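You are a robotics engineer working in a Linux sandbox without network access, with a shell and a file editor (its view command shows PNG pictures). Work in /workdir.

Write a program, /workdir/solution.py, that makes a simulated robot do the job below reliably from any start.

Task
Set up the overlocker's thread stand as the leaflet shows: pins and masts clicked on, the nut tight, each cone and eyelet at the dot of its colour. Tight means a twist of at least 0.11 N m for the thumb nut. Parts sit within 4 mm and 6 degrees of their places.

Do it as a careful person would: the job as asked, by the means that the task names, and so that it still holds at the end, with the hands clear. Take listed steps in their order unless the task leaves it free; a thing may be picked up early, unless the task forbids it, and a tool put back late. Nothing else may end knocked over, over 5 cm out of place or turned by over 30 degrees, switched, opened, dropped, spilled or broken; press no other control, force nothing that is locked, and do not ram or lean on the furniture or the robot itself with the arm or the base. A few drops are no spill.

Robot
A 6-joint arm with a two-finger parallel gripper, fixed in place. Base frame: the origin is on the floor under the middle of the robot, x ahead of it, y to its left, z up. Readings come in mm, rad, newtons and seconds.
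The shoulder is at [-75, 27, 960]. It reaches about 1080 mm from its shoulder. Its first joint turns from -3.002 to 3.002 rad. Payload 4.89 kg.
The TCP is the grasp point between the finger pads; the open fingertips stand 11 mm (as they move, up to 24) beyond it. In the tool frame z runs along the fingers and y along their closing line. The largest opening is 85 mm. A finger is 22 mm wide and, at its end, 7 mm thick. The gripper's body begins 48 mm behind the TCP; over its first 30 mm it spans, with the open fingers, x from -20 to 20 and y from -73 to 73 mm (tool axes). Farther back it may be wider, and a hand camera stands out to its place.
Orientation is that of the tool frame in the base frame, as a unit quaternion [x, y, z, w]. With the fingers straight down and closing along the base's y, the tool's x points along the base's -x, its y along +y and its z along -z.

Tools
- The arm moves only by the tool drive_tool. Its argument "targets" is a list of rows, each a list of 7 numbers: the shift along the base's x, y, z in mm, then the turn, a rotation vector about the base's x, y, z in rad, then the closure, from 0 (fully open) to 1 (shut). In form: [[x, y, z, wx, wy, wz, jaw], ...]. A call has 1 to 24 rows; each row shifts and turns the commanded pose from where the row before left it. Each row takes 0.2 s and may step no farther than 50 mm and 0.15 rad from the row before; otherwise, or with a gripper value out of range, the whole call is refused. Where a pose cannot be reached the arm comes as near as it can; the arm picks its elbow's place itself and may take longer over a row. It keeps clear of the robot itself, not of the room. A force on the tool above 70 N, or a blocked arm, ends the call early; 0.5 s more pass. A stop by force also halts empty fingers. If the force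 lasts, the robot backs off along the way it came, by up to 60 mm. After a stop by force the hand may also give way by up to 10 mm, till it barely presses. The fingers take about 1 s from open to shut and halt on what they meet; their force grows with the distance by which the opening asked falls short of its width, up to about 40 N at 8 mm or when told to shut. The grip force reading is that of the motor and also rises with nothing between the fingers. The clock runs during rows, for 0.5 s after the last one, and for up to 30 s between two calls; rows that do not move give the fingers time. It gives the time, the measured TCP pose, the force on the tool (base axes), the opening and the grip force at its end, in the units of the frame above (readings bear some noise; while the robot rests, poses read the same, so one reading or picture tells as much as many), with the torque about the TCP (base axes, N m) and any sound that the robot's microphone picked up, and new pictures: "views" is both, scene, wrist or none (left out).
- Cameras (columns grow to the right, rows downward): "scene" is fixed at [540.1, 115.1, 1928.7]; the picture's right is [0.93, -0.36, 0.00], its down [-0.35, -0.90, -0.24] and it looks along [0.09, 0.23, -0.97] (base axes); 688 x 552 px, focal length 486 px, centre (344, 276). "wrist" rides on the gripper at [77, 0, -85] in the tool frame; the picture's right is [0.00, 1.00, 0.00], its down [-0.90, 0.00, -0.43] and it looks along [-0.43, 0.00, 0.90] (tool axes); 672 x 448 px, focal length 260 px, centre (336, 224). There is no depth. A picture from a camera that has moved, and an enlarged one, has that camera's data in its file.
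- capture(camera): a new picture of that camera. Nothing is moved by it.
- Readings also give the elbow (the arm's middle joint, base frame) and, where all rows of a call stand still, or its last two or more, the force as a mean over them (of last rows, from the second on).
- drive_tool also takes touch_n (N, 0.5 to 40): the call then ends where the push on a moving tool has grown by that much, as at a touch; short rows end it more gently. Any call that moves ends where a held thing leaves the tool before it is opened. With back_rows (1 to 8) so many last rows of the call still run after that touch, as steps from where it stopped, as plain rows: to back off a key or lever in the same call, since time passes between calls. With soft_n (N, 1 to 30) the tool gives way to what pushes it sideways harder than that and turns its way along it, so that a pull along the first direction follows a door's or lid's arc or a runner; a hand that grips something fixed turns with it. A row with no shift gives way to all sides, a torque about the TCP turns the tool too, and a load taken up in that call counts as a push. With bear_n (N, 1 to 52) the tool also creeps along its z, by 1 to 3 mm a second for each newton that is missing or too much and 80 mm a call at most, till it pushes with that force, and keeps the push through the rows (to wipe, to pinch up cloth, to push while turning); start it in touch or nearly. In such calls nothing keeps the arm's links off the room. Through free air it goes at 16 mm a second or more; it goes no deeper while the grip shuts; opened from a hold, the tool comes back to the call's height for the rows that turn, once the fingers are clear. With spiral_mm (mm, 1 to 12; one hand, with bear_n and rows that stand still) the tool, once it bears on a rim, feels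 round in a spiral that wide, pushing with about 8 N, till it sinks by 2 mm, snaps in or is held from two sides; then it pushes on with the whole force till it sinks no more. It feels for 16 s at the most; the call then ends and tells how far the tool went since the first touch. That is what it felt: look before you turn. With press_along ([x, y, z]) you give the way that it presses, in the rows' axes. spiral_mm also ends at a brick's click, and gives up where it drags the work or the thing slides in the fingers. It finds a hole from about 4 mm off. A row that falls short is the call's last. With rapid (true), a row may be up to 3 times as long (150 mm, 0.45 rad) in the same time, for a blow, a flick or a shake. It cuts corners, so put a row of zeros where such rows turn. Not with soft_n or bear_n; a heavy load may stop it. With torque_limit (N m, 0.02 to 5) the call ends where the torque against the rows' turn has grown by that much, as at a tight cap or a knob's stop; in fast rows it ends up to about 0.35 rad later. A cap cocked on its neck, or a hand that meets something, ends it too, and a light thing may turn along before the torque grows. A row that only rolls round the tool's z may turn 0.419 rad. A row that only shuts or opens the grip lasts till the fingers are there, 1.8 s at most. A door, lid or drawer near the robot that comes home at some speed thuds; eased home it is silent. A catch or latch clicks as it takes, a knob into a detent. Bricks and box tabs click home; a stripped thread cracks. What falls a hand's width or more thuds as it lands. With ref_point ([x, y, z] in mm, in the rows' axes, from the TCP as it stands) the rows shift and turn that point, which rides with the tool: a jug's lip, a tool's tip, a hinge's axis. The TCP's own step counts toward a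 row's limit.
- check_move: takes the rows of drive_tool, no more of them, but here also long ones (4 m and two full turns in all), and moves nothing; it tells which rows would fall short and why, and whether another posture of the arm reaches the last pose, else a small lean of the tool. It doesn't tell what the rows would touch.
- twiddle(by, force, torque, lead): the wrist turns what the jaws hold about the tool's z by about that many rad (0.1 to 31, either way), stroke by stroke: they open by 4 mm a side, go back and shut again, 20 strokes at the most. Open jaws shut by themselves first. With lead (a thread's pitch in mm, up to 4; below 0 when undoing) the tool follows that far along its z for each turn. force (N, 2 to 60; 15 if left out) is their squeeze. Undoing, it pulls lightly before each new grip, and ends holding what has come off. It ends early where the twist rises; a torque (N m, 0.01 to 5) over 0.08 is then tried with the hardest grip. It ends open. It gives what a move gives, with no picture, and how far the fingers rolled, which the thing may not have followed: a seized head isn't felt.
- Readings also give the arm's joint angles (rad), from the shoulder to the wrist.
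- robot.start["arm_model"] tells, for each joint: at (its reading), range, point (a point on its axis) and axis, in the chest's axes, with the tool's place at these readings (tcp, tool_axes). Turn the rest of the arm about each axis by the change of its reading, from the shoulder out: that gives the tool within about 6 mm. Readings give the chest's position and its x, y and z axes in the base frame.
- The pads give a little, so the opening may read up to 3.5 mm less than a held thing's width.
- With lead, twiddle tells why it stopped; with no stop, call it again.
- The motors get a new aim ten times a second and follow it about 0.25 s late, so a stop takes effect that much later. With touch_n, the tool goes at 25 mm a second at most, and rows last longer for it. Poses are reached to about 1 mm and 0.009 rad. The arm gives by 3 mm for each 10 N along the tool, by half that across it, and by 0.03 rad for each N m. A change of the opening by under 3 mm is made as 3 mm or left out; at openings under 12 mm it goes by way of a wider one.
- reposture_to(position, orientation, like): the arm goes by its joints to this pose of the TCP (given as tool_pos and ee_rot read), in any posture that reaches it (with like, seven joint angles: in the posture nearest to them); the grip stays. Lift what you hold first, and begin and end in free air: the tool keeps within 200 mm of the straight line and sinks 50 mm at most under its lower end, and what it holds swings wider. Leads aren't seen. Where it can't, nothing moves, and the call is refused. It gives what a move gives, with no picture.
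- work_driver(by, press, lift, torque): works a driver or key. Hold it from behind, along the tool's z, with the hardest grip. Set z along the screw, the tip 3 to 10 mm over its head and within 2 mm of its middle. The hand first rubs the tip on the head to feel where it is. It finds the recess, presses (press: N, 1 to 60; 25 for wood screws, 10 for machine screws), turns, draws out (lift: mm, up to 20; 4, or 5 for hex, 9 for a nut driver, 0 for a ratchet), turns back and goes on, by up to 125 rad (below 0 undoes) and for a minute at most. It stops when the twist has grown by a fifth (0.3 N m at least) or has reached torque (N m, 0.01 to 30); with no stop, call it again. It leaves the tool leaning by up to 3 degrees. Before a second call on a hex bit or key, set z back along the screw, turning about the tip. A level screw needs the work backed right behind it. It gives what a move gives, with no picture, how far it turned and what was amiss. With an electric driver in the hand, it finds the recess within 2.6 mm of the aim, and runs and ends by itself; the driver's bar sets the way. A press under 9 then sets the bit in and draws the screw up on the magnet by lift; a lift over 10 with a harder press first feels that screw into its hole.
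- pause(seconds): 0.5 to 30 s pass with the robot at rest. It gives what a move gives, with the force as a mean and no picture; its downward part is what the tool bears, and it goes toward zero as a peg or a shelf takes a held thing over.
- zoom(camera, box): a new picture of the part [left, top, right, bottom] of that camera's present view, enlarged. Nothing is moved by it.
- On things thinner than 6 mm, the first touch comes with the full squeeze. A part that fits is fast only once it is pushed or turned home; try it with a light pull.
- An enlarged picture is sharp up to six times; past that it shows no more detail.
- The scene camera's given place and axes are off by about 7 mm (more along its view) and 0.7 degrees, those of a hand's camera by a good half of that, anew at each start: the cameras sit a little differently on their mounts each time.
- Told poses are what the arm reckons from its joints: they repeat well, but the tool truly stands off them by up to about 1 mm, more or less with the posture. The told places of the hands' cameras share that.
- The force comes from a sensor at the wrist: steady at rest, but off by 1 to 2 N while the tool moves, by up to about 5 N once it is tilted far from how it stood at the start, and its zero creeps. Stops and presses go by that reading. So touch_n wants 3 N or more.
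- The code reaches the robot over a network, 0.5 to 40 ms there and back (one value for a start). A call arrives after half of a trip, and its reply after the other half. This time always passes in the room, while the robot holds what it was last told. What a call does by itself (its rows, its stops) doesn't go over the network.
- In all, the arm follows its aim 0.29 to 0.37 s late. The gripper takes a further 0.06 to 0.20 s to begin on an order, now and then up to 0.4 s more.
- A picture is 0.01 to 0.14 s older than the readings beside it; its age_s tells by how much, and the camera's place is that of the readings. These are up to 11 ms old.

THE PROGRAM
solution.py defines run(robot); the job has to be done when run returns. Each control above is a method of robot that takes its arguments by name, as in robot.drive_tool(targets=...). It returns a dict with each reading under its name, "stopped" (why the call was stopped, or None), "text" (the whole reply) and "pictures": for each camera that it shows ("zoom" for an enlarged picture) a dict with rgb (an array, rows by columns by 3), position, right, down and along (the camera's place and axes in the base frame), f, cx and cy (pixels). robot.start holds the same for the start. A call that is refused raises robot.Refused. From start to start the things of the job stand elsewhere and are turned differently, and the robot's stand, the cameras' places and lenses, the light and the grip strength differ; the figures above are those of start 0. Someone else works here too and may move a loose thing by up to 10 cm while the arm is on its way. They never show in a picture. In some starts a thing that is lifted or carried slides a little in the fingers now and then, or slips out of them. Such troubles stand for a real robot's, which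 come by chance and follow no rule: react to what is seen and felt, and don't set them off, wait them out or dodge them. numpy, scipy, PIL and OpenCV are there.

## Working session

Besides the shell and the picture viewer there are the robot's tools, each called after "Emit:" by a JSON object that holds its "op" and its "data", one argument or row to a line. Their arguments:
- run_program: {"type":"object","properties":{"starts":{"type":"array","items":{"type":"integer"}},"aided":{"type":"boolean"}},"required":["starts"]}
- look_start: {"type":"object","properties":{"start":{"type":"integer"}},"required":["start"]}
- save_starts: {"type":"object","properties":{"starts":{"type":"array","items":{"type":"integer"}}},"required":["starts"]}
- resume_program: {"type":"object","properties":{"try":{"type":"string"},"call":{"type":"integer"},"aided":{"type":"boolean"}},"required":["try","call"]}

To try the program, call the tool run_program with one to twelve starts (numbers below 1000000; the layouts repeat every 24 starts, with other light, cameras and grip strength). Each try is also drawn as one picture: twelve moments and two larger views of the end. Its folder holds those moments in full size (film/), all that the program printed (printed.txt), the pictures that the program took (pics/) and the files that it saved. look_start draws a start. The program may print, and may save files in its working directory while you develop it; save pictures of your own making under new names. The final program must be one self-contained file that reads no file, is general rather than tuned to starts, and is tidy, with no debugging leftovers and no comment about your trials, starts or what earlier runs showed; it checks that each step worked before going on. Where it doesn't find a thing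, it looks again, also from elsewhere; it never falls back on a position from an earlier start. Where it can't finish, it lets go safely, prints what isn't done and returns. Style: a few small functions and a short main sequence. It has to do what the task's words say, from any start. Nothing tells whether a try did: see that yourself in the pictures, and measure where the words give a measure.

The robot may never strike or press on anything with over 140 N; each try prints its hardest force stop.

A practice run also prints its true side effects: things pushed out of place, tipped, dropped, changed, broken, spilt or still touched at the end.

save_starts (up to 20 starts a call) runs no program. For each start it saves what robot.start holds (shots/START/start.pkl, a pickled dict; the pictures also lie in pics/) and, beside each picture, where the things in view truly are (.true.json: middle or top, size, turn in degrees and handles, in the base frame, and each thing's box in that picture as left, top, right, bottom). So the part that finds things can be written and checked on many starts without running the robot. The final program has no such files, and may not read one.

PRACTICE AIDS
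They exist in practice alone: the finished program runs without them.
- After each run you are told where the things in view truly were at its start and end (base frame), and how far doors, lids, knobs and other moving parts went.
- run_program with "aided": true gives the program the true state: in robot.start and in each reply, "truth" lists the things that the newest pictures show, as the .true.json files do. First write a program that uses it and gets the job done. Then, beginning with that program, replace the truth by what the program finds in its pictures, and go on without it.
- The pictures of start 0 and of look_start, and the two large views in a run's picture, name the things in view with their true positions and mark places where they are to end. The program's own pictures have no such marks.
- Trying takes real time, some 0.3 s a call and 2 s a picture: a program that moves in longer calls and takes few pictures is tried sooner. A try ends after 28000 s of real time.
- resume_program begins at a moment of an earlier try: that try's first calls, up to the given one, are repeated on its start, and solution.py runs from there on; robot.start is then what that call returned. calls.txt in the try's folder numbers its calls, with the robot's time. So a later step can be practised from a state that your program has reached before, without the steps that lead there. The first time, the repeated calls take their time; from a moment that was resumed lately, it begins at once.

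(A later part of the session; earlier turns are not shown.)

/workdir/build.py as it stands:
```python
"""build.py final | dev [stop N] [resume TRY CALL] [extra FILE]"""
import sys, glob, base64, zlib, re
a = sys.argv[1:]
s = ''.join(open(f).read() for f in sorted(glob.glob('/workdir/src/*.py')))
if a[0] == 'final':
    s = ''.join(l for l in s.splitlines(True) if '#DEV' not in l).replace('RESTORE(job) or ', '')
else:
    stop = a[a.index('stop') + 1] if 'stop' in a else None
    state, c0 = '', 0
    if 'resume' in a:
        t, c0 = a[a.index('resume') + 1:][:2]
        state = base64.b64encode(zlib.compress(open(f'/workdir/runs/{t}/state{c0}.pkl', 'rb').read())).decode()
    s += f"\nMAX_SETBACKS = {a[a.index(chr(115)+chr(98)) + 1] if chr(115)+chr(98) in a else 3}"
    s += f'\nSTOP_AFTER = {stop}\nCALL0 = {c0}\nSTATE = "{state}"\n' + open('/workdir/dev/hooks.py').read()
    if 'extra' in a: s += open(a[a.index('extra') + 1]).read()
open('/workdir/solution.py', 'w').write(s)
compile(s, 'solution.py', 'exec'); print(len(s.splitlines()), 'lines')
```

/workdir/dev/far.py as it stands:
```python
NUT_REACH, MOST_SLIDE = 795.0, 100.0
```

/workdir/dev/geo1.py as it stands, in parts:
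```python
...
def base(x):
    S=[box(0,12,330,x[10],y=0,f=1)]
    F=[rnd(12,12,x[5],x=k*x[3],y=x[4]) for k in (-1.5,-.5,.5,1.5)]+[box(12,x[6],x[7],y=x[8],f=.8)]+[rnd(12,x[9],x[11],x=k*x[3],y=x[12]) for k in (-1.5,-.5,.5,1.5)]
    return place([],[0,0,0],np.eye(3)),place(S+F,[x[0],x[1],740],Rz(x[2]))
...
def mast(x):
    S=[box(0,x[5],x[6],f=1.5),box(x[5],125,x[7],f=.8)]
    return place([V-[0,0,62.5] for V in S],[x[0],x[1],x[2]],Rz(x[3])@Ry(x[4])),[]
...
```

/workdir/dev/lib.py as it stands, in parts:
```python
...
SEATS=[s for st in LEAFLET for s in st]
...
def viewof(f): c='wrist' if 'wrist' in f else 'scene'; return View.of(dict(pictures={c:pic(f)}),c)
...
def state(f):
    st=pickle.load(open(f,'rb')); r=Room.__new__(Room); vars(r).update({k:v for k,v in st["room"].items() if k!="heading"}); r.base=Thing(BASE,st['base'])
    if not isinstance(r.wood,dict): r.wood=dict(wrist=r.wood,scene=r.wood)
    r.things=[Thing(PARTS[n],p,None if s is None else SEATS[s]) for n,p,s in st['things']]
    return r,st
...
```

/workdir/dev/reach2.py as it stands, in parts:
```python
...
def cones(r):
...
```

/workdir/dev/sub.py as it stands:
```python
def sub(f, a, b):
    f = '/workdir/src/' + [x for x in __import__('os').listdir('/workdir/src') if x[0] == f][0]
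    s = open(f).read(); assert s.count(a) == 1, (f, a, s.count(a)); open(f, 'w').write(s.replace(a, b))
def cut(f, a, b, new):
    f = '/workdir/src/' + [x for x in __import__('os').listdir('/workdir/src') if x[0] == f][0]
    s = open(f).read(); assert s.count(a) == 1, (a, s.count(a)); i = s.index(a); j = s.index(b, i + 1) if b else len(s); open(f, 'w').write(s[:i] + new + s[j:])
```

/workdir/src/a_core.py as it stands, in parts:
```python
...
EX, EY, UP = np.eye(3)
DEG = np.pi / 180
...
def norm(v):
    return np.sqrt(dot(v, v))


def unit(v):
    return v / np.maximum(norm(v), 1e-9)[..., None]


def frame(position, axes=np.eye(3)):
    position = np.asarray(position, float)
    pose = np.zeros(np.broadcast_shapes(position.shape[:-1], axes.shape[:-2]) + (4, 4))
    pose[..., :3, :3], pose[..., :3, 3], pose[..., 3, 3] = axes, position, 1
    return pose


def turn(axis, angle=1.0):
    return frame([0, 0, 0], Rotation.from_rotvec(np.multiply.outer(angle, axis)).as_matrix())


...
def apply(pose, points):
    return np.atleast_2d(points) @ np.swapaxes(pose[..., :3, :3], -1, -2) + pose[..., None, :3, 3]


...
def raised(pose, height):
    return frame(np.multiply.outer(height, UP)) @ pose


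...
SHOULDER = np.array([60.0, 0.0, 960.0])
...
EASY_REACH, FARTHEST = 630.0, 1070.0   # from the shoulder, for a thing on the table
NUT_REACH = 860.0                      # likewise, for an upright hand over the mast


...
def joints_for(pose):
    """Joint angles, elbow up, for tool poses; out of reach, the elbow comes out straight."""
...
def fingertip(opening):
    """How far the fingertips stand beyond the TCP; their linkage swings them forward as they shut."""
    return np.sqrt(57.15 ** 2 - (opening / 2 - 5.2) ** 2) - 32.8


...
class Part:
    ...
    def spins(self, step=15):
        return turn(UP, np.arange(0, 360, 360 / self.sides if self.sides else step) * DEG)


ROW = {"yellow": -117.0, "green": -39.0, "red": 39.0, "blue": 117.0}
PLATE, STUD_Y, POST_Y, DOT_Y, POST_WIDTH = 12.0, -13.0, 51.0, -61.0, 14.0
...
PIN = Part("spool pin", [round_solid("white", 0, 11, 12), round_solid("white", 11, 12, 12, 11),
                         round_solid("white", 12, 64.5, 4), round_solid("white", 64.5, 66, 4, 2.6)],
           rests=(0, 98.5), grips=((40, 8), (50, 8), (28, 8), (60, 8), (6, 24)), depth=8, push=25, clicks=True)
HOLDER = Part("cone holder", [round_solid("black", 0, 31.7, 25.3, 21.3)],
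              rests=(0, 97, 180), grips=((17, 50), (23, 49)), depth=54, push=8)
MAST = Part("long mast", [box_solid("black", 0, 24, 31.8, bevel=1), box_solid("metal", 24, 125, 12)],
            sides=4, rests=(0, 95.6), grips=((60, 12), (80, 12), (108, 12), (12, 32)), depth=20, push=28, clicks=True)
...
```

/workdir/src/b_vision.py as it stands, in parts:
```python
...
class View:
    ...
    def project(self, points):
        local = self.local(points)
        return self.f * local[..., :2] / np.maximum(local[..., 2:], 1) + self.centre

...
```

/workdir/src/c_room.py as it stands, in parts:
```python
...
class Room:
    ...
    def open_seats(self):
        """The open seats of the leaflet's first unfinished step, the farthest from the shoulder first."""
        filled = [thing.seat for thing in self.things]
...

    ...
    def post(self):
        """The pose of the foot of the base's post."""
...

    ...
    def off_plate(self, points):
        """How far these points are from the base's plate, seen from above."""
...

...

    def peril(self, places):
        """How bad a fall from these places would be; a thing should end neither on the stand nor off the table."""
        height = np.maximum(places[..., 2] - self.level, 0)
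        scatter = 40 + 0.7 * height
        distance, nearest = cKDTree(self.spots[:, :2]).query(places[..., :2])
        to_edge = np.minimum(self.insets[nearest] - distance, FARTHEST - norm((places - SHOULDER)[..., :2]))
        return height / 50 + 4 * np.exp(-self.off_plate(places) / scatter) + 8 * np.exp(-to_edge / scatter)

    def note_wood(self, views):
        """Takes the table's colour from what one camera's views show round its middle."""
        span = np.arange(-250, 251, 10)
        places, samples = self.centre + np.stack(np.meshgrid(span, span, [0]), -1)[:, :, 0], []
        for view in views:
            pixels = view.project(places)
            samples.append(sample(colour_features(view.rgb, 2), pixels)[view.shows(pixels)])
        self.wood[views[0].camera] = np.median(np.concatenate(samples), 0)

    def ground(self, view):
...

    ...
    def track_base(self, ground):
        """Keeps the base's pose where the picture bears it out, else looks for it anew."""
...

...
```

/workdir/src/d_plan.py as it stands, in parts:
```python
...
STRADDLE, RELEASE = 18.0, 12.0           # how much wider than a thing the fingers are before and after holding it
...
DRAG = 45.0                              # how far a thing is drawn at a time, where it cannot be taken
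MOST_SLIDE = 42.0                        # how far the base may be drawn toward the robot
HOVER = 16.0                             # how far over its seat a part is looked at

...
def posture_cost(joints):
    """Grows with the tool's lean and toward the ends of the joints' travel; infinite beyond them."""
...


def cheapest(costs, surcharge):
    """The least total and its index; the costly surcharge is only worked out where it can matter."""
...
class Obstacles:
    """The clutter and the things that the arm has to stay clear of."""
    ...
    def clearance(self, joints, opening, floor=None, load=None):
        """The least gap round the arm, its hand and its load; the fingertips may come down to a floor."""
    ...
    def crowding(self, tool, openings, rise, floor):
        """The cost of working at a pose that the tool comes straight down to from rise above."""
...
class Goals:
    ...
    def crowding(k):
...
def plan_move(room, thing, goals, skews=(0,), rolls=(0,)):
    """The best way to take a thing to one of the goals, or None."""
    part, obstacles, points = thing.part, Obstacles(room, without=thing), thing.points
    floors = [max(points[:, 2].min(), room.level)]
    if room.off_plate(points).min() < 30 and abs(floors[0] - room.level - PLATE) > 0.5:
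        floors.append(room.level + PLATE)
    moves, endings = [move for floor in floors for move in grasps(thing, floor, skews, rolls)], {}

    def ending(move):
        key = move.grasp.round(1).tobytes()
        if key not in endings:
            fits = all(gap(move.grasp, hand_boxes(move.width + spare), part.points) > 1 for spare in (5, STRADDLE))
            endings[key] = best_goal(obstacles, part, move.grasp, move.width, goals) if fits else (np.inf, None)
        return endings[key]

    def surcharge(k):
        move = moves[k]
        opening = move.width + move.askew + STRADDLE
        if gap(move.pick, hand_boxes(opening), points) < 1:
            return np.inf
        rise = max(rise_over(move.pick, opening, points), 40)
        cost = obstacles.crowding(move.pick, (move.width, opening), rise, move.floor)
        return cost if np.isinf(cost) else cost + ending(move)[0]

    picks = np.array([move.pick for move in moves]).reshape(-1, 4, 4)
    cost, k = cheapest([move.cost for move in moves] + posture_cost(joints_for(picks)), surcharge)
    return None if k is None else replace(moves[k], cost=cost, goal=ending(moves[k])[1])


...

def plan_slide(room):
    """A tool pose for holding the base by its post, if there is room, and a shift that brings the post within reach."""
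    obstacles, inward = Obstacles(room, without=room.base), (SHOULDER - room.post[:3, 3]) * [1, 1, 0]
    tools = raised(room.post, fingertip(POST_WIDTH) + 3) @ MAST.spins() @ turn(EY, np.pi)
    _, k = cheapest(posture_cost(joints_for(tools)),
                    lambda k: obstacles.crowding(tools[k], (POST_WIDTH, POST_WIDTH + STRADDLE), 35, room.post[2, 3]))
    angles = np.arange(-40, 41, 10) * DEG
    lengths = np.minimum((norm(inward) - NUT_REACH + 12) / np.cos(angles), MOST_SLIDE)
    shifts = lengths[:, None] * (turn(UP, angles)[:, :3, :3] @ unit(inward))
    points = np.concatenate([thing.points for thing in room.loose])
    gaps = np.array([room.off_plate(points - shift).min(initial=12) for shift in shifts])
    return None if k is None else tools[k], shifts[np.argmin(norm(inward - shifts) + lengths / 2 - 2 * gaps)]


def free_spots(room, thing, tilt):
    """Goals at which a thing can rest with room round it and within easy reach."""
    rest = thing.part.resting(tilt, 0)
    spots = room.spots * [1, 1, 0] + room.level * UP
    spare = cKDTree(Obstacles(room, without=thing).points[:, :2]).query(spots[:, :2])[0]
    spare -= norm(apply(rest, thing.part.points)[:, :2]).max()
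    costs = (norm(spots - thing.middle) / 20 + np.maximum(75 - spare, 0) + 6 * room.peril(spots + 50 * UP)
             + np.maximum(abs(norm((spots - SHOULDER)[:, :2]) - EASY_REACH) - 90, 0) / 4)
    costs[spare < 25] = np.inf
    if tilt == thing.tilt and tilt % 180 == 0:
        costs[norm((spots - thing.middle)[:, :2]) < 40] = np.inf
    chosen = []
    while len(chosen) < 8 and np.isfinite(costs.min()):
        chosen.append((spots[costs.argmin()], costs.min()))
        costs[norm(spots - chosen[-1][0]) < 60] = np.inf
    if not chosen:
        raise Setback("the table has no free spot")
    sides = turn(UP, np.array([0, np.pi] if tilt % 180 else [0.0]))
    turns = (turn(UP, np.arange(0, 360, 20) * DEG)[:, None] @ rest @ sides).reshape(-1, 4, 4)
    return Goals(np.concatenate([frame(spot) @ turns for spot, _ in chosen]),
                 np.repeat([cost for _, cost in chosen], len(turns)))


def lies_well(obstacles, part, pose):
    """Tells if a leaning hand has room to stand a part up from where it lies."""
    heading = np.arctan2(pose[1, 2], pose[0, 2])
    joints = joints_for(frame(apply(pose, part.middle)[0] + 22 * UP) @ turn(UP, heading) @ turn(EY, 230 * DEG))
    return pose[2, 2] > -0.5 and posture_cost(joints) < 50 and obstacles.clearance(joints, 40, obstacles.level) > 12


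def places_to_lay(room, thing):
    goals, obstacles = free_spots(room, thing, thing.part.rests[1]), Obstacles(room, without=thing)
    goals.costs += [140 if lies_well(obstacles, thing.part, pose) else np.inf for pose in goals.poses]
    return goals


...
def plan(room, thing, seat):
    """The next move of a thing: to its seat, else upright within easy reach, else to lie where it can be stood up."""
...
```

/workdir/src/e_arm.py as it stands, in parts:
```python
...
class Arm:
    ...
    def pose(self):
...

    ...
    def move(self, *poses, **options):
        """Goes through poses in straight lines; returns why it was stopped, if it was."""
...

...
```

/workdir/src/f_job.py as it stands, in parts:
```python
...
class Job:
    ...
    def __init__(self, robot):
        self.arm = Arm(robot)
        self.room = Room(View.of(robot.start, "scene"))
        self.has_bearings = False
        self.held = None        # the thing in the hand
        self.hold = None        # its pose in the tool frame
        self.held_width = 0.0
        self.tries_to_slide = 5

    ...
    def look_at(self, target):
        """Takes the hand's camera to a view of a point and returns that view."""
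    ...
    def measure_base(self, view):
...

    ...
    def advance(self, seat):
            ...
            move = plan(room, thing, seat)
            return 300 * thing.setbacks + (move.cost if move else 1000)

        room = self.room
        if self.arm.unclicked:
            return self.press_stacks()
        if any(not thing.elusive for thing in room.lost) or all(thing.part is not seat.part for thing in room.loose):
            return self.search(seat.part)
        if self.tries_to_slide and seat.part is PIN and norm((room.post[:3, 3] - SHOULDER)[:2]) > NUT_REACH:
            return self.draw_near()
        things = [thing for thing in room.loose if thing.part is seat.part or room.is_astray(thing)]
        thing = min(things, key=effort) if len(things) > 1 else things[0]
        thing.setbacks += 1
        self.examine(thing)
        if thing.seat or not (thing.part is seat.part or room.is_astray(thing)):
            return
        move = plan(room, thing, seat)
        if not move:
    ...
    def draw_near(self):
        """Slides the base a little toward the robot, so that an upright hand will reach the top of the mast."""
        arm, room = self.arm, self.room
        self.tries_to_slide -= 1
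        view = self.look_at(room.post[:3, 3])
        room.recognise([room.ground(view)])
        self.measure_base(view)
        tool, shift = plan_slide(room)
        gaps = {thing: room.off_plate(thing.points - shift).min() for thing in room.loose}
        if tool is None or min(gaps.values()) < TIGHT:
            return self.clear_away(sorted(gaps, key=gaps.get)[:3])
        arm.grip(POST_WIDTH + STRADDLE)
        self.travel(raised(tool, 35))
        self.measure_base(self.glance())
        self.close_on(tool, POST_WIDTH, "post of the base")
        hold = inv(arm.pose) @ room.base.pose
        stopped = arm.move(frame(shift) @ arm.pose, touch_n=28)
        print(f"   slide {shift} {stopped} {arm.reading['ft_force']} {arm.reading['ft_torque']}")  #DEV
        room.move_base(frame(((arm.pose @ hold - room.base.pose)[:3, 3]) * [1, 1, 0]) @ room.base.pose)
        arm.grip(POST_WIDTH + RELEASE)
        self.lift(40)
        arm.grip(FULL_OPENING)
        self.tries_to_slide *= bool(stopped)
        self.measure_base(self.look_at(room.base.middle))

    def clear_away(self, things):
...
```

```bash
cd /workdir; cat > /tmp/e.py <<'E'
exec(open('/workdir/dev/sub.py').read())
sub('a','''NUT_REACH = 860.0                      # likewise, for an upright hand over the mast
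''','''NUT_REACH, CONE_REACH = 860.0, 995.0   # likewise, for the post and for the place from which an outer cone comes in
''')
sub('d','''MOST_SLIDE = 42.0                        # how far the base may be drawn toward the robot
''','''MOST_SLIDE = 48.0                        # likewise, for the base where it stands too far off
''')
cut('d','def plan_slide(room):','def free_spots','''def overreach(base):
    """By how much a base stands too far off for the hand to put on the nut and the outer cones."""
    places = apply(base, np.array([[0, POST_Y, 0], [ROW["yellow"], -130, 0], [ROW["blue"], -130, 0]]))
    return (norm((places - SHOULDER)[..., :2]) - [NUT_REACH, CONE_REACH, CONE_REACH]).max(-1)


def plan_slide(room):
    """A tool pose for holding the base by its post, if there is room, and a shift that brings the base nearer."""
    obstacles, inward = Obstacles(room, without=room.base), unit((SHOULDER - room.post[:3, 3]) * [1, 1, 0])
    tools = raised(room.post, fingertip(POST_WIDTH) + 3) @ MAST.spins() @ turn(EY, np.pi)
    _, k = cheapest(posture_cost(joints_for(tools)),
                    lambda k: obstacles.crowding(tools[k], (POST_WIDTH, POST_WIDTH + STRADDLE), 35, room.post[2, 3]))
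    ways = turn(UP, np.arange(-40, 41, 10) * DEG)[:, :3, :3] @ inward
    shifts = np.concatenate([length * ways for length in np.linspace(12, MOST_SLIDE, 10)])
    points = np.concatenate([thing.points for thing in room.loose])
    gaps = np.array([room.off_plate(points - shift).min(initial=12) for shift in shifts])
    costs = 2 * np.maximum(overreach(frame(shifts) @ room.base.pose), -10) + norm(shifts) / 2 - 2 * gaps
    return None if k is None else tools[k], shifts[costs.argmin()]


''')
sub('f','''        if self.tries_to_slide and seat.part is PIN and norm((room.post[:3, 3] - SHOULDER)[:2]) > NUT_REACH:
''','''        if self.tries_to_slide and seat.part in (PIN, HOLDER, MAST) and overreach(room.base.pose) > 0:
''')
sub('f','''        """Slides the base a little toward the robot, so that an upright hand will reach the top of the mast."""''',
'''        """Slides the base a little toward the robot, so that the hand will reach all of the stand."""''')
sub('f','''        stopped = arm.move(frame(shift) @ arm.pose, touch_n=28)
        print(f"   slide {shift} {stopped} {arm.reading['ft_force']} {arm.reading['ft_torque']}")  #DEV
''','''        arm.move(frame(shift) @ arm.pose, touch_n=28)
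        print(f"   slide {shift} {arm.stopped} {arm.reading['ft_force']} {arm.reading['ft_torque']}")  #DEV
''')
sub('f','''        self.tries_to_slide *= bool(stopped)
        self.measure_base(self.look_at(room.base.middle))
''','''        view = self.look_at(room.base.middle)
        room.track_base(room.ground(view))
        self.measure_base(view)
        print(f"   overreach {overreach(room.base.pose):.0f}")  #DEV
''')
sub('f','self.tries_to_slide = 5','self.tries_to_slide = 8')
E
python3 /tmp/e.py; cat dev/t39b.py; ls runs/035_start43/ | head -30; grep -n "" runs/035_start43/printed.txt | sed -n 1,90p | cut -c1-220
```

```text
exec(open('/workdir/dev/lib.py').read())
r,st=state(sys.argv[1])
pin=[t for t in r.loose if t.part is PIN][0]
ob=Obstacles(r,pin)
g2=places_to_lay(r,pin)
moves=list(grasps(pin,max(pin.points[:,2].min(),r.level),(0,),(0,)))
print(len(moves), r.level, pin.points[:,2].min())
for m in moves:
    lean=np.degrees(np.arccos(-m.pick[2,2]))
    if lean>12: continue
    j=joints_for(m.pick); op=m.width+STRADDLE
    rise=max(rise_over(m.pick,op,pin.points),40)
    c=ob.crowding(m.pick,(m.width,op),rise,m.floor)
    e=best_goal(ob,PIN,m.grasp,m.width,g2)[0] if np.isfinite(c) else None
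    print(m.width, f"{lean:.0f}", j, posture_cost(j).round(), 'gap',gap(m.pick,hand_boxes(op),pin.points).round(1),'clear',round(ob.clearance(j,op,m.floor),1),c,e)
calls.txt
film
film.png
fits.pkl
look145.pkl
look175.pkl
look185.pkl
look197.pkl
look207.pkl
look219.pkl
look230.pkl
look242.pkl
look253.pkl
look264.pkl
look277.pkl
look307.pkl
look317.pkl
look329.pkl
look33.pkl
look339.pkl
look351.pkl
look362.pkl
look374.pkl
look385.pkl
look407.pkl
look420.pkl
look433.pkl
look451.pkl
look464.pkl
look477.pkl
1:@call 0 clock 0.0 real 0 cpu 1
2:   base in [0.73 0.69 0.67]
3:   camera [ 0.98  1.44 -5.84] [ 0.02 -0.33 -0.14] base [ 542.86 -266.63  740.91] [0.25 0.19 0.17 0.13 0.1  0.09 0.06 0.04]
4:   base in [0.8]
5:   look round [ 675.26 -313.72  740.  ] call 33
6:   found blue cone 0.90 [ 862.32 -137.97  795.66] 0 
7:   found red cone 0.83 [ 870.88 -323.78  795.66] 0 
8:   found green cone 0.80 [741.07 -77.92 795.66] 0 
9:   found yellow cone 0.77 [1000.83 -239.47  795.66] 0 
10:   found guide bar 0.73 [ 258.76 -497.13  746.91] 0 
11:   found cone holder 0.90 [ 592.12 -469.61  756.76] 0 
12:   found cone holder 0.90 [ 470.75 -644.19  756.76] 0 
13:   found cone holder 0.90 [ 549.18 -598.32  756.76] 0 
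14:   found cone holder 0.89 [ 785.92 -423.7   756.76] 0 
15:   found mast extension 0.83 [ 356.76 -591.93  796.91] 0 
16:   found long mast 0.80 [ 367.22 -711.53  752.98] 96 
17:   found thumb nut 0.90 [ 221.1  -432.53  748.71] 0 
18:   found spool pin 0.83 [677.43 -52.22 749.53] 98 
19:   found spool pin 0.81 [843.44  -4.11 749.53] 98 
20:   found spool pin 0.81 [759.67  23.8  773.91] 0 
21:   found spool pin 0.68 [542.56 -42.33 749.53] 98 
22:@call 33 clock 70.9 real 403 cpu 67
23:   examine spool pin 0.85 [758.17  26.8  773.91] moved [-1.5  3.   0. ] 
24:   plan spool pin cost 0 w 8 askew 0.0 up 1 seat True lean 0->0 q [-0.15  0.72  1.53  2.25  1.57  0.11] -> [-0.55  0.55  1.82  2.36  1.57  0.02]
25:   confirm spool pin 0.85 [-0.3  -0.33] 
26:   grip 8.0 slip [-0.18  0.4  -0.55] [ 0.24  0.08 -0.06] force [0.4, -0.4, -0.3]
27:   route 12 nodes of 452 least 16 lows [31 31 32 34 35 35]
28:   hold 0.83 slide -0.9 33
29:   base 0.98 [-0.71  0.27  0.03]
30:   touch [ 0.13 -0.11  4.56] [0.8, -0.2, -1.7] [-0.04, 0.04, 0.03]
31:      bear [637.3, -197.2, 800.0] [-3.6, 3.3, 21.7] [-0.06, 0.19, 0.0] None
32:   pressed [ 0.13 -0.31 -1.54] [3.0, -0.3, 2.1] snap
33:   base 0.98 [-0.06  0.34 -0.13]
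34:   confirm spool pin 0.82 [0.19 0.84] 
35:@call 53 clock 138.4 real 521 cpu 84
36:   examine spool pin 0.86 [843.44  -1.11 749.53] moved [0. 0. 0.] 
37:   plan spool pin cost 284 w 8 askew 0.0 up 1 seat False lean 49->50 q [ 0.08  1.07  1.14  2.17  2.42 -1.52] -> [-0.2   0.85  1.97  3.69  1.42 -0.13]
38:   confirm spool pin 0.90 [-0.61 -0.43] 
39:   grip 7.6 slip [-0.23 -0.06 -0.08] [-0.21  0.18  0.  ] force [0.5, -1.0, 0.8]
40:   route 12 nodes of 141 least 19 lows [29 18 22 15 30 33]
41:   down [ 0.5  -0.6  -0.22]
42:@call 68 clock 184.4 real 603 cpu 98
43:   examine spool pin 0.89 [789.71  33.8  773.91] moved [0.  1.5 0. ] 
44:   plan spool pin cost 0 w 8 askew 0.0 up 1 seat True lean 0->0 q [-0.14  0.78  1.41  2.2   1.57  0.12] -> [-0.68  0.49  1.92  2.41  1.57 -0.11]
45:   confirm spool pin 0.89 [0.06 0.06] 
46:   grip 8.0 slip [ 0.23 -0.01 -0.55] [ 0.1  -0.13 -0.06] force [-0.2, -0.1, 0.2]
47:   route 14 nodes of 654 least 16 lows [30 31 33 34 35 36 36]
48:   hold 0.88 slide -0.2 35
49:   base 0.95 [ 0.54 -0.47  0.11]
50:   touch [-0.29 -0.39  7.2 ] [-0.2, 0.0, -0.4] [-0.04, 0.04, 0.02]
51:      bear [580.4, -250.3, 800.1] [-5.7, 0.5, 22.8] [0.07, 0.11, 0.01] None
52:   pressed [ 0.01 -0.29 -1.  ] [-1.9, -2.4, 3.2] snap
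53:   base 0.98 [ 0.37 -0.09 -0.1 ]
54:   confirm spool pin 0.83 [0.36 0.65] 
55:@call 88 clock 226.6 real 682 cpu 110
56:   examine spool pin 0.87 [677.43 -49.22 749.53] moved [-1.5  0.   0. ] 
57:   plan spool pin cost 289 w 8 askew 0.0 up 1 seat False lean 44->55 q [-0.14  0.78  2.14  3.59  1.95  0.43] -> [ 0.1   1.25  0.6   1.15  2.3  -0.67]
58:   confirm spool pin 0.76 [-1.18  0.78] 
59:   grip 7.6 slip [-0.37 -0.49 -0.54] [ 0.12 -0.26 -0.36] force [1.7, -2.8, 2.0]
60:   route 16 nodes of 262 least 8 lows [53 30 23 29 18 21 38 37]
61:   down [-0.13 -0.4  -0.56]
62:@call 103 clock 268.9 real 749 cpu 121
63:   examine spool pin 0.88 [789.17  32.71 773.91] moved [0. 0. 0.] 
64:   plan spool pin cost 0 w 8 askew 0.0 up 1 seat True lean 0->0 q [-0.14  0.78  1.42  2.2   1.57  0.12] -> [-0.82  0.45  1.99  2.44  1.57  0.01]
65:   confirm spool pin 0.88 [-0.05 -0.4 ] 
66:   grip 8.0 slip [ 0.05  0.02 -0.55] [-0.31  0.27 -0.06] force [-0.1, 0.5, 0.3]
67:   route 18 nodes of 912 least 16 lows [30 31 33 34 36 36 37 36 36]
68:   hold 0.88 slide -0.1 34
69:   base 0.84 [ 0.51 -0.06  0.14]
70:   touch [-0.52 -0.31  7.86] [-0.5, -0.8, -0.2] [-0.05, 0.08, 0.01]
71:      bear [522.9, -303.2, 800.1] [-5.6, 1.4, 23.0] [0.01, 0.2, 0.02] None
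72:   pressed [-0.62 -0.51 -0.74] [-1.9, -2.0, 3.3] snap
73:   base 0.97 [ 0.18  0.31 -0.06]
74:   confirm spool pin 0.83 [-0.19  0.19] 
75:@call 123 clock 313.1 real 835 cpu 133
76:   examine spool pin 0.89 [541.06 -39.33 749.53] moved [-1.5  3.   0. ] 
77:   plan spool pin cost 310 w 8 askew 0.0 up 1 seat False lean 44->55 q [-0.33  0.8   2.57  4.13  1.63  0.06] -> [ 0.1   1.25  0.6   1.15  2.3  -0.67]
78:   confirm spool pin 0.65 [ 0.29 -0.18] 
79:   grip 6.8 slip [ 0.18  0.09 -0.04] [-0.09 -0.32 -0.46] force [1.8, -3.4, 1.8]
80:   route 22 nodes of 912 least 14 lows [28 38 25 25 37 29 34 18 46 19 32]
81:   ! 133 drive_tool stopped in row 3: the held thing left the tool; the commanded pose is now the measured one thud
82:Setback: the arm stopped short (stopped in row 3: the held thing left the tool; the commanded pose is now the measured one).
83:   last: clock: 338.1 | tool_pos: [593.4, -46.6, 822.5] | ee_rot: [0.133, 0.949, -0.112, 0.263] | ft_force: [0.8, -2.2, 1.4] | ft_torque: [0.3, 0.23, 0.12] | gripper_width: 0.0 | gripper_force: 20.9 | joint angles: [-
84:   ! 134 drive_tool None thud
85:   look round [ 543.69 -266.34  756.91] call 145
86:      sighting white [ 328.69 -256.34  756.91] 0.13
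87:      fit spool pin 0.37 [ 326.81 -262.35  753.21]
88:      sighting white [ 383.69 -321.34  756.91] 0.12
89:      fit spool pin 0.46 [ 375.14 -318.22  755.46]
90:      sighting white [ 293.69 -286.34  756.91] 0.12
```

```bash
cd /workdir; grep -A4 "examine spool pin.*\[54" runs/*_start19/printed.txt | cut -c1-230; grep -h "grip [0-9]\.[0-9] " runs/03[345]*/printed.txt | awk '{print $2}' | sort -n | uniq -c; grep -c "left the tool" runs/03[345]*/printed.txt | grep -v ":0"
```

```text
   examine spool pin 0.63 [542.37 -37.67 748.74] moved [0. 0. 0.] 
   plan spool pin cost 541 w 24 askew 6.0 up -0 seat False lean 37->37 q [-0.41  0.68  1.66  1.7   1.48  0.12] -> [-0.58  1.24  0.55  1.23  1.9  -0.49]
   confirm spool pin 0.61 [-0.41  1.94] 
   grip 25.2 slip [ 0.07  0.23 -0.41] [-0.24 -0.16 -0.02] force [0.8, 0.9, 2.0]
   route 13 nodes of 269 least 4 lows [12 45 78 48 51 53 25]
      1 6.8
      4 7.4
      9 7.5
     75 7.6
     33 7.7
      6 7.8
     20 7.9
     34 8.0
     14 8.1
      4 8.2
      1 8.4
runs/033_start15/printed.txt:2
runs/033_start16/printed.txt:4
runs/033_start18/printed.txt:6
runs/034_start83/printed.txt:2
runs/035_start37/printed.txt:10
runs/035_start38/printed.txt:4
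runs/035_start40/printed.txt:6
runs/035_start42/printed.txt:4
runs/035_start43/printed.txt:2
```

```bash
cd /workdir; for f in runs/03[345]*/printed.txt; do awk -v f=$f '/   plan /{p=$0} /   grip /{g=$2} /^Setback.*(left the tool|slipped)/{split(p,a," "); print f, g, substr(p,1,100)}' $f; done
```

```text
runs/033_start15/printed.txt 8.1    plan spool pin cost 0 w 8 askew 0.0 up 1 seat True lean 0->0 q [ 0.51  0.57  1.82  2.39  1.57 -0.
runs/033_start16/printed.txt 7.6    plan spool pin cost 425 w 8 askew 0.0 up -0 seat False lean 32->32 q [ 0.92  0.72  1.58  1.86  1.
runs/033_start16/printed.txt 48.4    plan blue cone cost 12 w 48 askew 0.0 up 1 seat True lean 20->20 q [ 0.96  0.64  1.6   2.3   1.23
runs/033_start18/printed.txt 7.6    plan spool pin cost 289 w 8 askew 0.0 up 1 seat False lean 49->50 q [0.9  0.89 1.56 2.5  0.73 1.6
runs/033_start18/printed.txt 21.6    plan mast extension cost 1 w 22 askew 0.0 up 1 seat True lean 0->0 q [ 0.06  0.99  0.88  1.87  1.
runs/033_start18/printed.txt 44.4    plan red cone cost 66 w 45 askew 0.0 up 1 seat True lean 15->15 q [ 1.    0.6   1.66  2.53  1.56 
runs/034_start83/printed.txt 22.0    plan guide bar cost 35 w 22 askew 0.0 up 1 seat True lean 0->0 q [-0.18  0.93  1.19  2.12  1.57  
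runs/035_start37/printed.txt 7.7    plan spool pin cost 281 w 8 askew 0.0 up 1 seat False lean 49->50 q [ 1.15  0.86  1.87  3.24  2.2
runs/035_start37/printed.txt 7.7    plan spool pin cost 280 w 8 askew 0.0 up 1 seat False lean 49->50 q [0.53 0.79 1.67 2.2  0.76 1.2
runs/035_start37/printed.txt 49.9    plan cone holder cost 1 w 50 askew 0.0 up 1 seat True lean 5->5 q [-0.11  1.31  0.46  1.85  1.56 
runs/035_start37/printed.txt 50.4    plan cone holder cost 0 w 50 askew 0.0 up 1 seat True lean 0->0 q [ 0.25  1.08  0.89  1.97  1.57 
runs/035_start37/printed.txt 22.1    plan guide bar cost 34 w 22 askew 0.0 up 1 seat True lean 0->0 q [ 0.36  0.52  2.02  2.53  1.57 -
runs/035_start38/printed.txt 7.7    plan spool pin cost 401 w 8 askew 0.0 up -0 seat False lean 32->32 q [0.72 0.54 2.15 2.7  1.02 1.
runs/035_start38/printed.txt 25.9    plan thumb nut cost 7 w 26 askew 0.0 up 1 seat True lean 0->0 q [-0.14  0.85  1.36  2.21  1.57  0
runs/035_start38/printed.txt 48.3    plan red cone cost 15 w 48 askew 0.0 up 1 seat True lean 20->20 q [ 0.67  0.71  1.56  2.62  1.53 
runs/035_start40/printed.txt 50.7    plan cone holder cost 3 w 50 askew 0.0 up 1 seat True lean 10->10 q [-0.02  1.31  0.48  1.96  1.5
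runs/035_start40/printed.txt 48.0    plan red cone cost 15 w 48 askew 0.0 up 1 seat True lean 20->20 q [0.81 1.02 0.95 2.32 1.58 0.02]
runs/035_start40/printed.txt 48.0    plan red cone cost 15 w 48 askew 0.0 up 1 seat True lean 20->20 q [0.56 0.52 1.92 2.79 1.62 0.13]
runs/035_start42/printed.txt 7.7    plan spool pin cost 285 w 8 askew 0.0 up 1 seat False lean 49->50 q [0.9  0.89 1.57 2.51 0.73 1.6
runs/035_start42/printed.txt 25.7    plan thumb nut cost 7 w 26 askew 0.0 up 1 seat True lean 0->0 q [0.13 0.8  1.45 2.25 1.57 0.13] -
runs/035_start43/printed.txt 6.8    plan spool pin cost 310 w 8 askew 0.0 up 1 seat False lean 44->55 q [-0.33  0.8   2.57  4.13  1.6
```

```bash
cd /workdir; cat > /tmp/e.py <<'E'
exec(open('/workdir/dev/sub.py').read())
cut('c','    def peril(self, places):','    def note_wood','''    def inset(self, places):
        """How far these places are from the table's edge."""
        distance, nearest = cKDTree(self.spots[:, :2]).query(places[..., :2])
        return self.insets[nearest] - distance

    def peril(self, places):
        """How bad a fall from these places would be; a thing should end neither on the stand nor off the table."""
        height = np.maximum(places[..., 2] - self.level, 0)
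        scatter = 40 + 0.7 * height
        to_edge = np.minimum(self.inset(places), FARTHEST - norm((places - SHOULDER)[..., :2]))
        return height / 50 + 4 * np.exp(-self.off_plate(places) / scatter) + 8 * np.exp(-to_edge / scatter)

''')
E
python3 /tmp/e.py; cat > dev/t43.py <<'E'
exec(open('/workdir/dev/lib.py').read())
r,st=state(sys.argv[1])
pin=[t for t in r.loose if t.part is PIN][0]
print(pin.pose, r.inset(apply(pin.pose,np.outer([0,6,28,40,50,60,66],UP))))
for t in r.loose: print(t.part.name, r.inset(t.middle).round())
m=plan(r,pin,r.open_seats[0]); print(m.cost,m.width,m.askew,m.grasp[:3,3],m.goal[:3,3],m.goal[2,2],r.inset(m.goal[:3,3]))
g2=places_to_lay(r,pin)
for sk in [((0,),(0,)),((0,-12,12,-24,24),(0,-10,10,-20,20))]:
    m=plan_move(r,pin,g2,*sk)
    if m: print('lay',m.cost,m.width,m.askew,m.grasp[:3,3],m.goal[:3,3])
E
python3 dev/t43.py runs/035_start43/state123.pkl; ls runs/035_start43/pics | sed -n 1,400p | grep -E "^12[0-9]|^13[0-5]"; cat shots/*/pics/*.true.json | head -0; ls shots | tr '\n' ' '
```

```text
[[  0.14  -0.37  -0.92 572.82]
 [ -0.06  -0.93   0.37 -54.55]
 [ -0.99   0.    -0.15 754.4 ]
 [  0.     0.     0.     1.  ]] [ 35.63  30.54  10.76  -0.45  -9.91 -22.26 -27.38]
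spool pin 6.0
cone holder 126.0
cone holder 93.0
cone holder 74.0
cone holder 153.0
long mast 114.0
mast extension 204.0
guide bar 119.0
thumb nut 54.0
yellow cone 89.0
green cone 159.0
red cone 192.0
blue cone 262.0
310.76843120144906 8 0.0 [20.39  0.   44.9 ] [789.    33.   740.91] 1.0 124.190704
lay 176.70071105292948 8 0.0 [18.48  0.   37.86] [798.67  63.84 754.4 ]
lay 176.70071105292948 8 0.0 [18.48  0.   37.86] [798.67  63.84 754.4 ]
126_wrist.json
126_wrist.png
129_scene.json
129_scene.png
130_wrist.json
130_wrist.png
0 1 10 100 101 102 103 104 105 106 107 11 120 121 122 123 124 125 126 127 128 129 130 131 144 145 146 147 148 149 150 151 152 153 154 155 168 169 170 171 172 173 174 175 176 177 178 179 2 3 4 5 6 7 72 73 74 75 76 77 78 79 8 80 81 82 83 9 96 97 98 99 
```

View /workdir/runs/035_start43/pics/126_wrist.png

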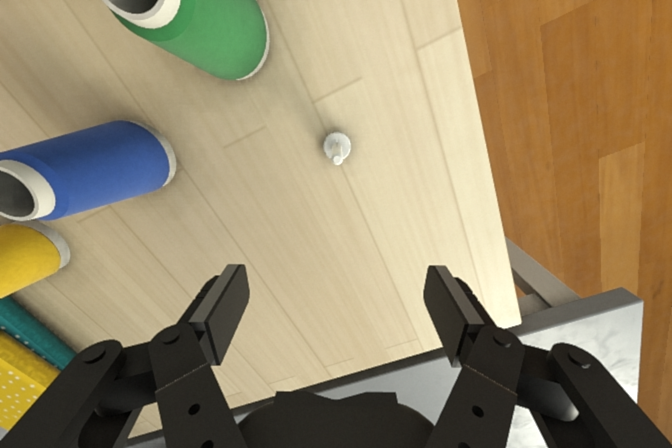

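```bash
cd /workdir; python3 - <<'E'
exec(open('/workdir/dev/lib.py').read())
r,st=state('runs/035_start43/state123.pkl')
pin=[t for t in r.loose if t.part is PIN][0]
for f in sorted(glob.glob('runs/035_start43/pics/1*_wrist.png')):
    v=viewof(f); p=v.project(pin.middle); d=norm(v.pose[:3,3]-pin.middle)
    if d<260: print(f,p,d)
E
```

```text
runs/035_start43/pics/108_wrist.png [263.83 -85.64] 230.67695028558478
runs/035_start43/pics/113_wrist.png [-156.43  -93.65] 105.96107607242041
runs/035_start43/pics/148_wrist.png [334.71 152.61] 210.2593123884582
runs/035_start43/pics/152_wrist.png [331.23 200.89] 145.67096854953462
```

View /workdir/runs/035_start43/pics/148_wrist.png

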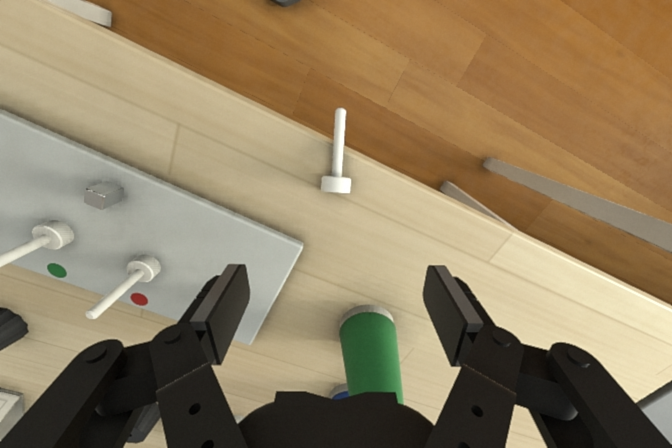

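```bash
cd /workdir; cat > /tmp/e.py <<'E'
exec(open('/workdir/dev/sub.py').read())
sub('d','''    cost, k = cheapest([move.cost for move in moves] + posture_cost(joints_for(picks)), surcharge)
''','''    overhangs = np.maximum(45 - room.inset(apply(picks, fingertip(0) * UP)[:, 0]), 0)
    cost, k = cheapest([move.cost for move in moves] + posture_cost(joints_for(picks)) + 3 * overhangs, surcharge)
''')
E
python3 /tmp/e.py; python3 dev/t43.py runs/035_start43/state123.pkl | tail -3
```

```text
422.2975940415075 8 0.0 [20.39  0.   44.9 ] [789.    33.   740.91] 1.0 124.190704
lay 243.68698816080317 24 0.0 [14.74  0.    2.83] [798.67  63.84 754.4 ]
lay 243.68698816080317 24 0.0 [14.74  0.    2.83] [798.67  63.84 754.4 ]
```

```bash
cd /workdir; cat > /tmp/e.py <<'E'
exec(open('/workdir/dev/sub.py').read())
sub('d','''    overhangs = np.maximum(45 - room.inset(apply(picks, fingertip(0) * UP)[:, 0]), 0)
    cost, k = cheapest([move.cost for move in moves] + posture_cost(joints_for(picks)) + 3 * overhangs, surcharge)
''','''    overhangs = np.maximum(BRINK - room.inset(apply(picks, fingertip(0) * UP)[:, 0]), 0)
    cost, k = cheapest([move.cost for move in moves] + posture_cost(joints_for(picks)) + 6 * overhangs, surcharge)
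''')
sub('d','''HOVER = 16.0 ''','''BRINK = 40.0                             # how near the table's edge a thing may dip, so that a grip there is poor
HOVER = 16.0 ''')
cut('d','def lies_well','def places_to_lay','''def lies_well(obstacles, part, pose):
    """Tells if a leaning hand has room to stand a part up from where it lies, and the table is under it."""
    heading, middle = np.arctan2(pose[1, 2], pose[0, 2]), apply(pose, part.middle)[0]
    joints = joints_for(frame(middle + 22 * UP) @ turn(UP, heading) @ turn(EY, 230 * DEG))
    return (pose[2, 2] > -0.5 and posture_cost(joints) < 50 and obstacles.clearance(joints, 40, obstacles.level) > 12
            and obstacles.room.inset(middle) > BRINK)


''')
E
python3 /tmp/e.py; time python3 dev/t43.py runs/035_start43/state123.pkl | tail -3; python3 - <<'E'
exec(open('/workdir/dev/lib.py').read())
for d in sorted(glob.glob('runs/03[345]_start*')):
    fs=sorted(glob.glob(d+'/state*.pkl'),key=lambda f:int(f.split('state')[1][:-4]))
    for f in fs[1:2]:
        r,st=state(f)
        if r.base.pose is None: continue
        print(d,[(t.part.name,int(r.inset(t.middle)),t.tilt) for t in r.loose if r.inset(t.middle)<55])
E
```

```text
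440.1690900298796 24 0.0 [14.74  0.    2.83] [798.67  63.84 754.4 ] -0.1478094111296106 95.40627
lay 240.1690900298796 24 0.0 [14.74  0.    2.83] [798.67  63.84 754.4 ]
lay 240.1690900298796 24 0.0 [14.74  0.    2.83] [798.67  63.84 754.4 ]
runs/033_start13 []
runs/033_start14 []
runs/033_start15 [('cone holder', 43, 0)]
runs/033_start16 [('spool pin', 54, 98.5), ('cone holder', 43, 0)]
runs/033_start17 [('yellow cone', 35, 0)]
runs/033_start18 []
runs/033_start19 [('thumb nut', 53, 0)]
runs/034_start20 []
runs/034_start21 [('spool pin', 37, 98.5)]
runs/034_start22 [('cone holder', 30, 0), ('yellow cone', 45, 0)]
runs/034_start23 []
runs/034_start36 [('spool pin', 33, 98.5), ('spool pin', 15, 98.5)]
runs/034_start39 [('cone holder', 45, 0)]
runs/034_start41 [('yellow cone', 43, 0)]
runs/034_start83 [('cone holder', 50, 0)]
runs/035_start37 []
runs/035_start38 [('spool pin', 53, 98.5), ('guide bar', 54, 0)]
runs/035_start40 [('cone holder', 44, 0)]
runs/035_start42 []
runs/035_start43 [('spool pin', 6, 98.5), ('thumb nut', 54, 0)]
runs/035_start60 [('spool pin', 34, 98.5)]
runs/035_start63 [('cone holder', 48, 0)]
runs/035_start65 [('yellow cone', 40, 0)]
real	0m3.935s
user	0m4.060s
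sys	0m0.062s
```

```bash
cd /workdir; python3 - <<'E'
exec(open('/workdir/dev/lib.py').read())
for d in ['034_start36','034_start21','035_start60','034_start22']:
    fs=sorted(glob.glob('runs/'+d+'/state*.pkl'),key=lambda f:int(f.split('state')[1][:-4]))
    r,st=state(fs[1])
    for t in r.loose:
        if r.inset(t.middle)<41:
            s=next(s for s in SEATS if s.part is t.part)
            m=plan(r,t,s)
            print(d,t.part.name,t.middle,int(r.inset(t.middle)), m and (round(m.cost),m.width,m.goal[2,2].round(1),bool(m.seat)))
r,st=state(sorted(glob.glob('runs/035_start63/state*.pkl'),key=lambda f:int(f.split('state')[1][:-4]))[1])
print(overreach(r.base.pose)); tool,sh=plan_slide(r); print(sh,norm(sh),overreach(frame(sh)@r.base.pose),sorted(round(r.off_plate(t.points-sh).min()) for t in r.loose))
r,st=state(sorted(glob.glob('runs/035_start65/state*.pkl'),key=lambda f:int(f.split('state')[1][:-4]))[1])
print(overreach(r.base.pose)); tool,sh=plan_slide(r); print(sh,norm(sh),overreach(frame(sh)@r.base.pose),sorted(round(r.off_plate(t.points-sh).min()) for t in r.loose))
E
```

```text
034_start36 spool pin [224.65 472.79 749.24] 33 (331, 8, np.float64(1.0), False)
034_start36 spool pin [103.87 562.05 749.24] 15 (434, 24, np.float64(-0.1), False)
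034_start21 spool pin [146.26 625.03 748.69] 37 (321, 8, np.float64(1.0), False)
035_start60 spool pin [225.03 475.3  749.29] 34 (323, 8, np.float64(1.0), False)
034_start22 cone holder [625.97  56.23 756.08] 30 (23, 50, np.float64(1.0), True)
34.16145175974793
[-35.58 -25.88   0.  ] 44.0 -9.834467407765032 [39, 59, 71, 79, 84, 110, 152, 210, 236, 313, 316, 332, 348, 365, 446, 451]
17.43248168661478
[-24.46 -13.63   0.  ] 28.0 -10.128227013635183 [24, 30, 106, 116, 131, 156, 162, 175, 208, 211, 224, 229, 251, 271, 337, 389]
```

```bash
cd /workdir; cp -r src bak/src_038; python3 build.py dev sb 25
```

```text
2260 lines
```

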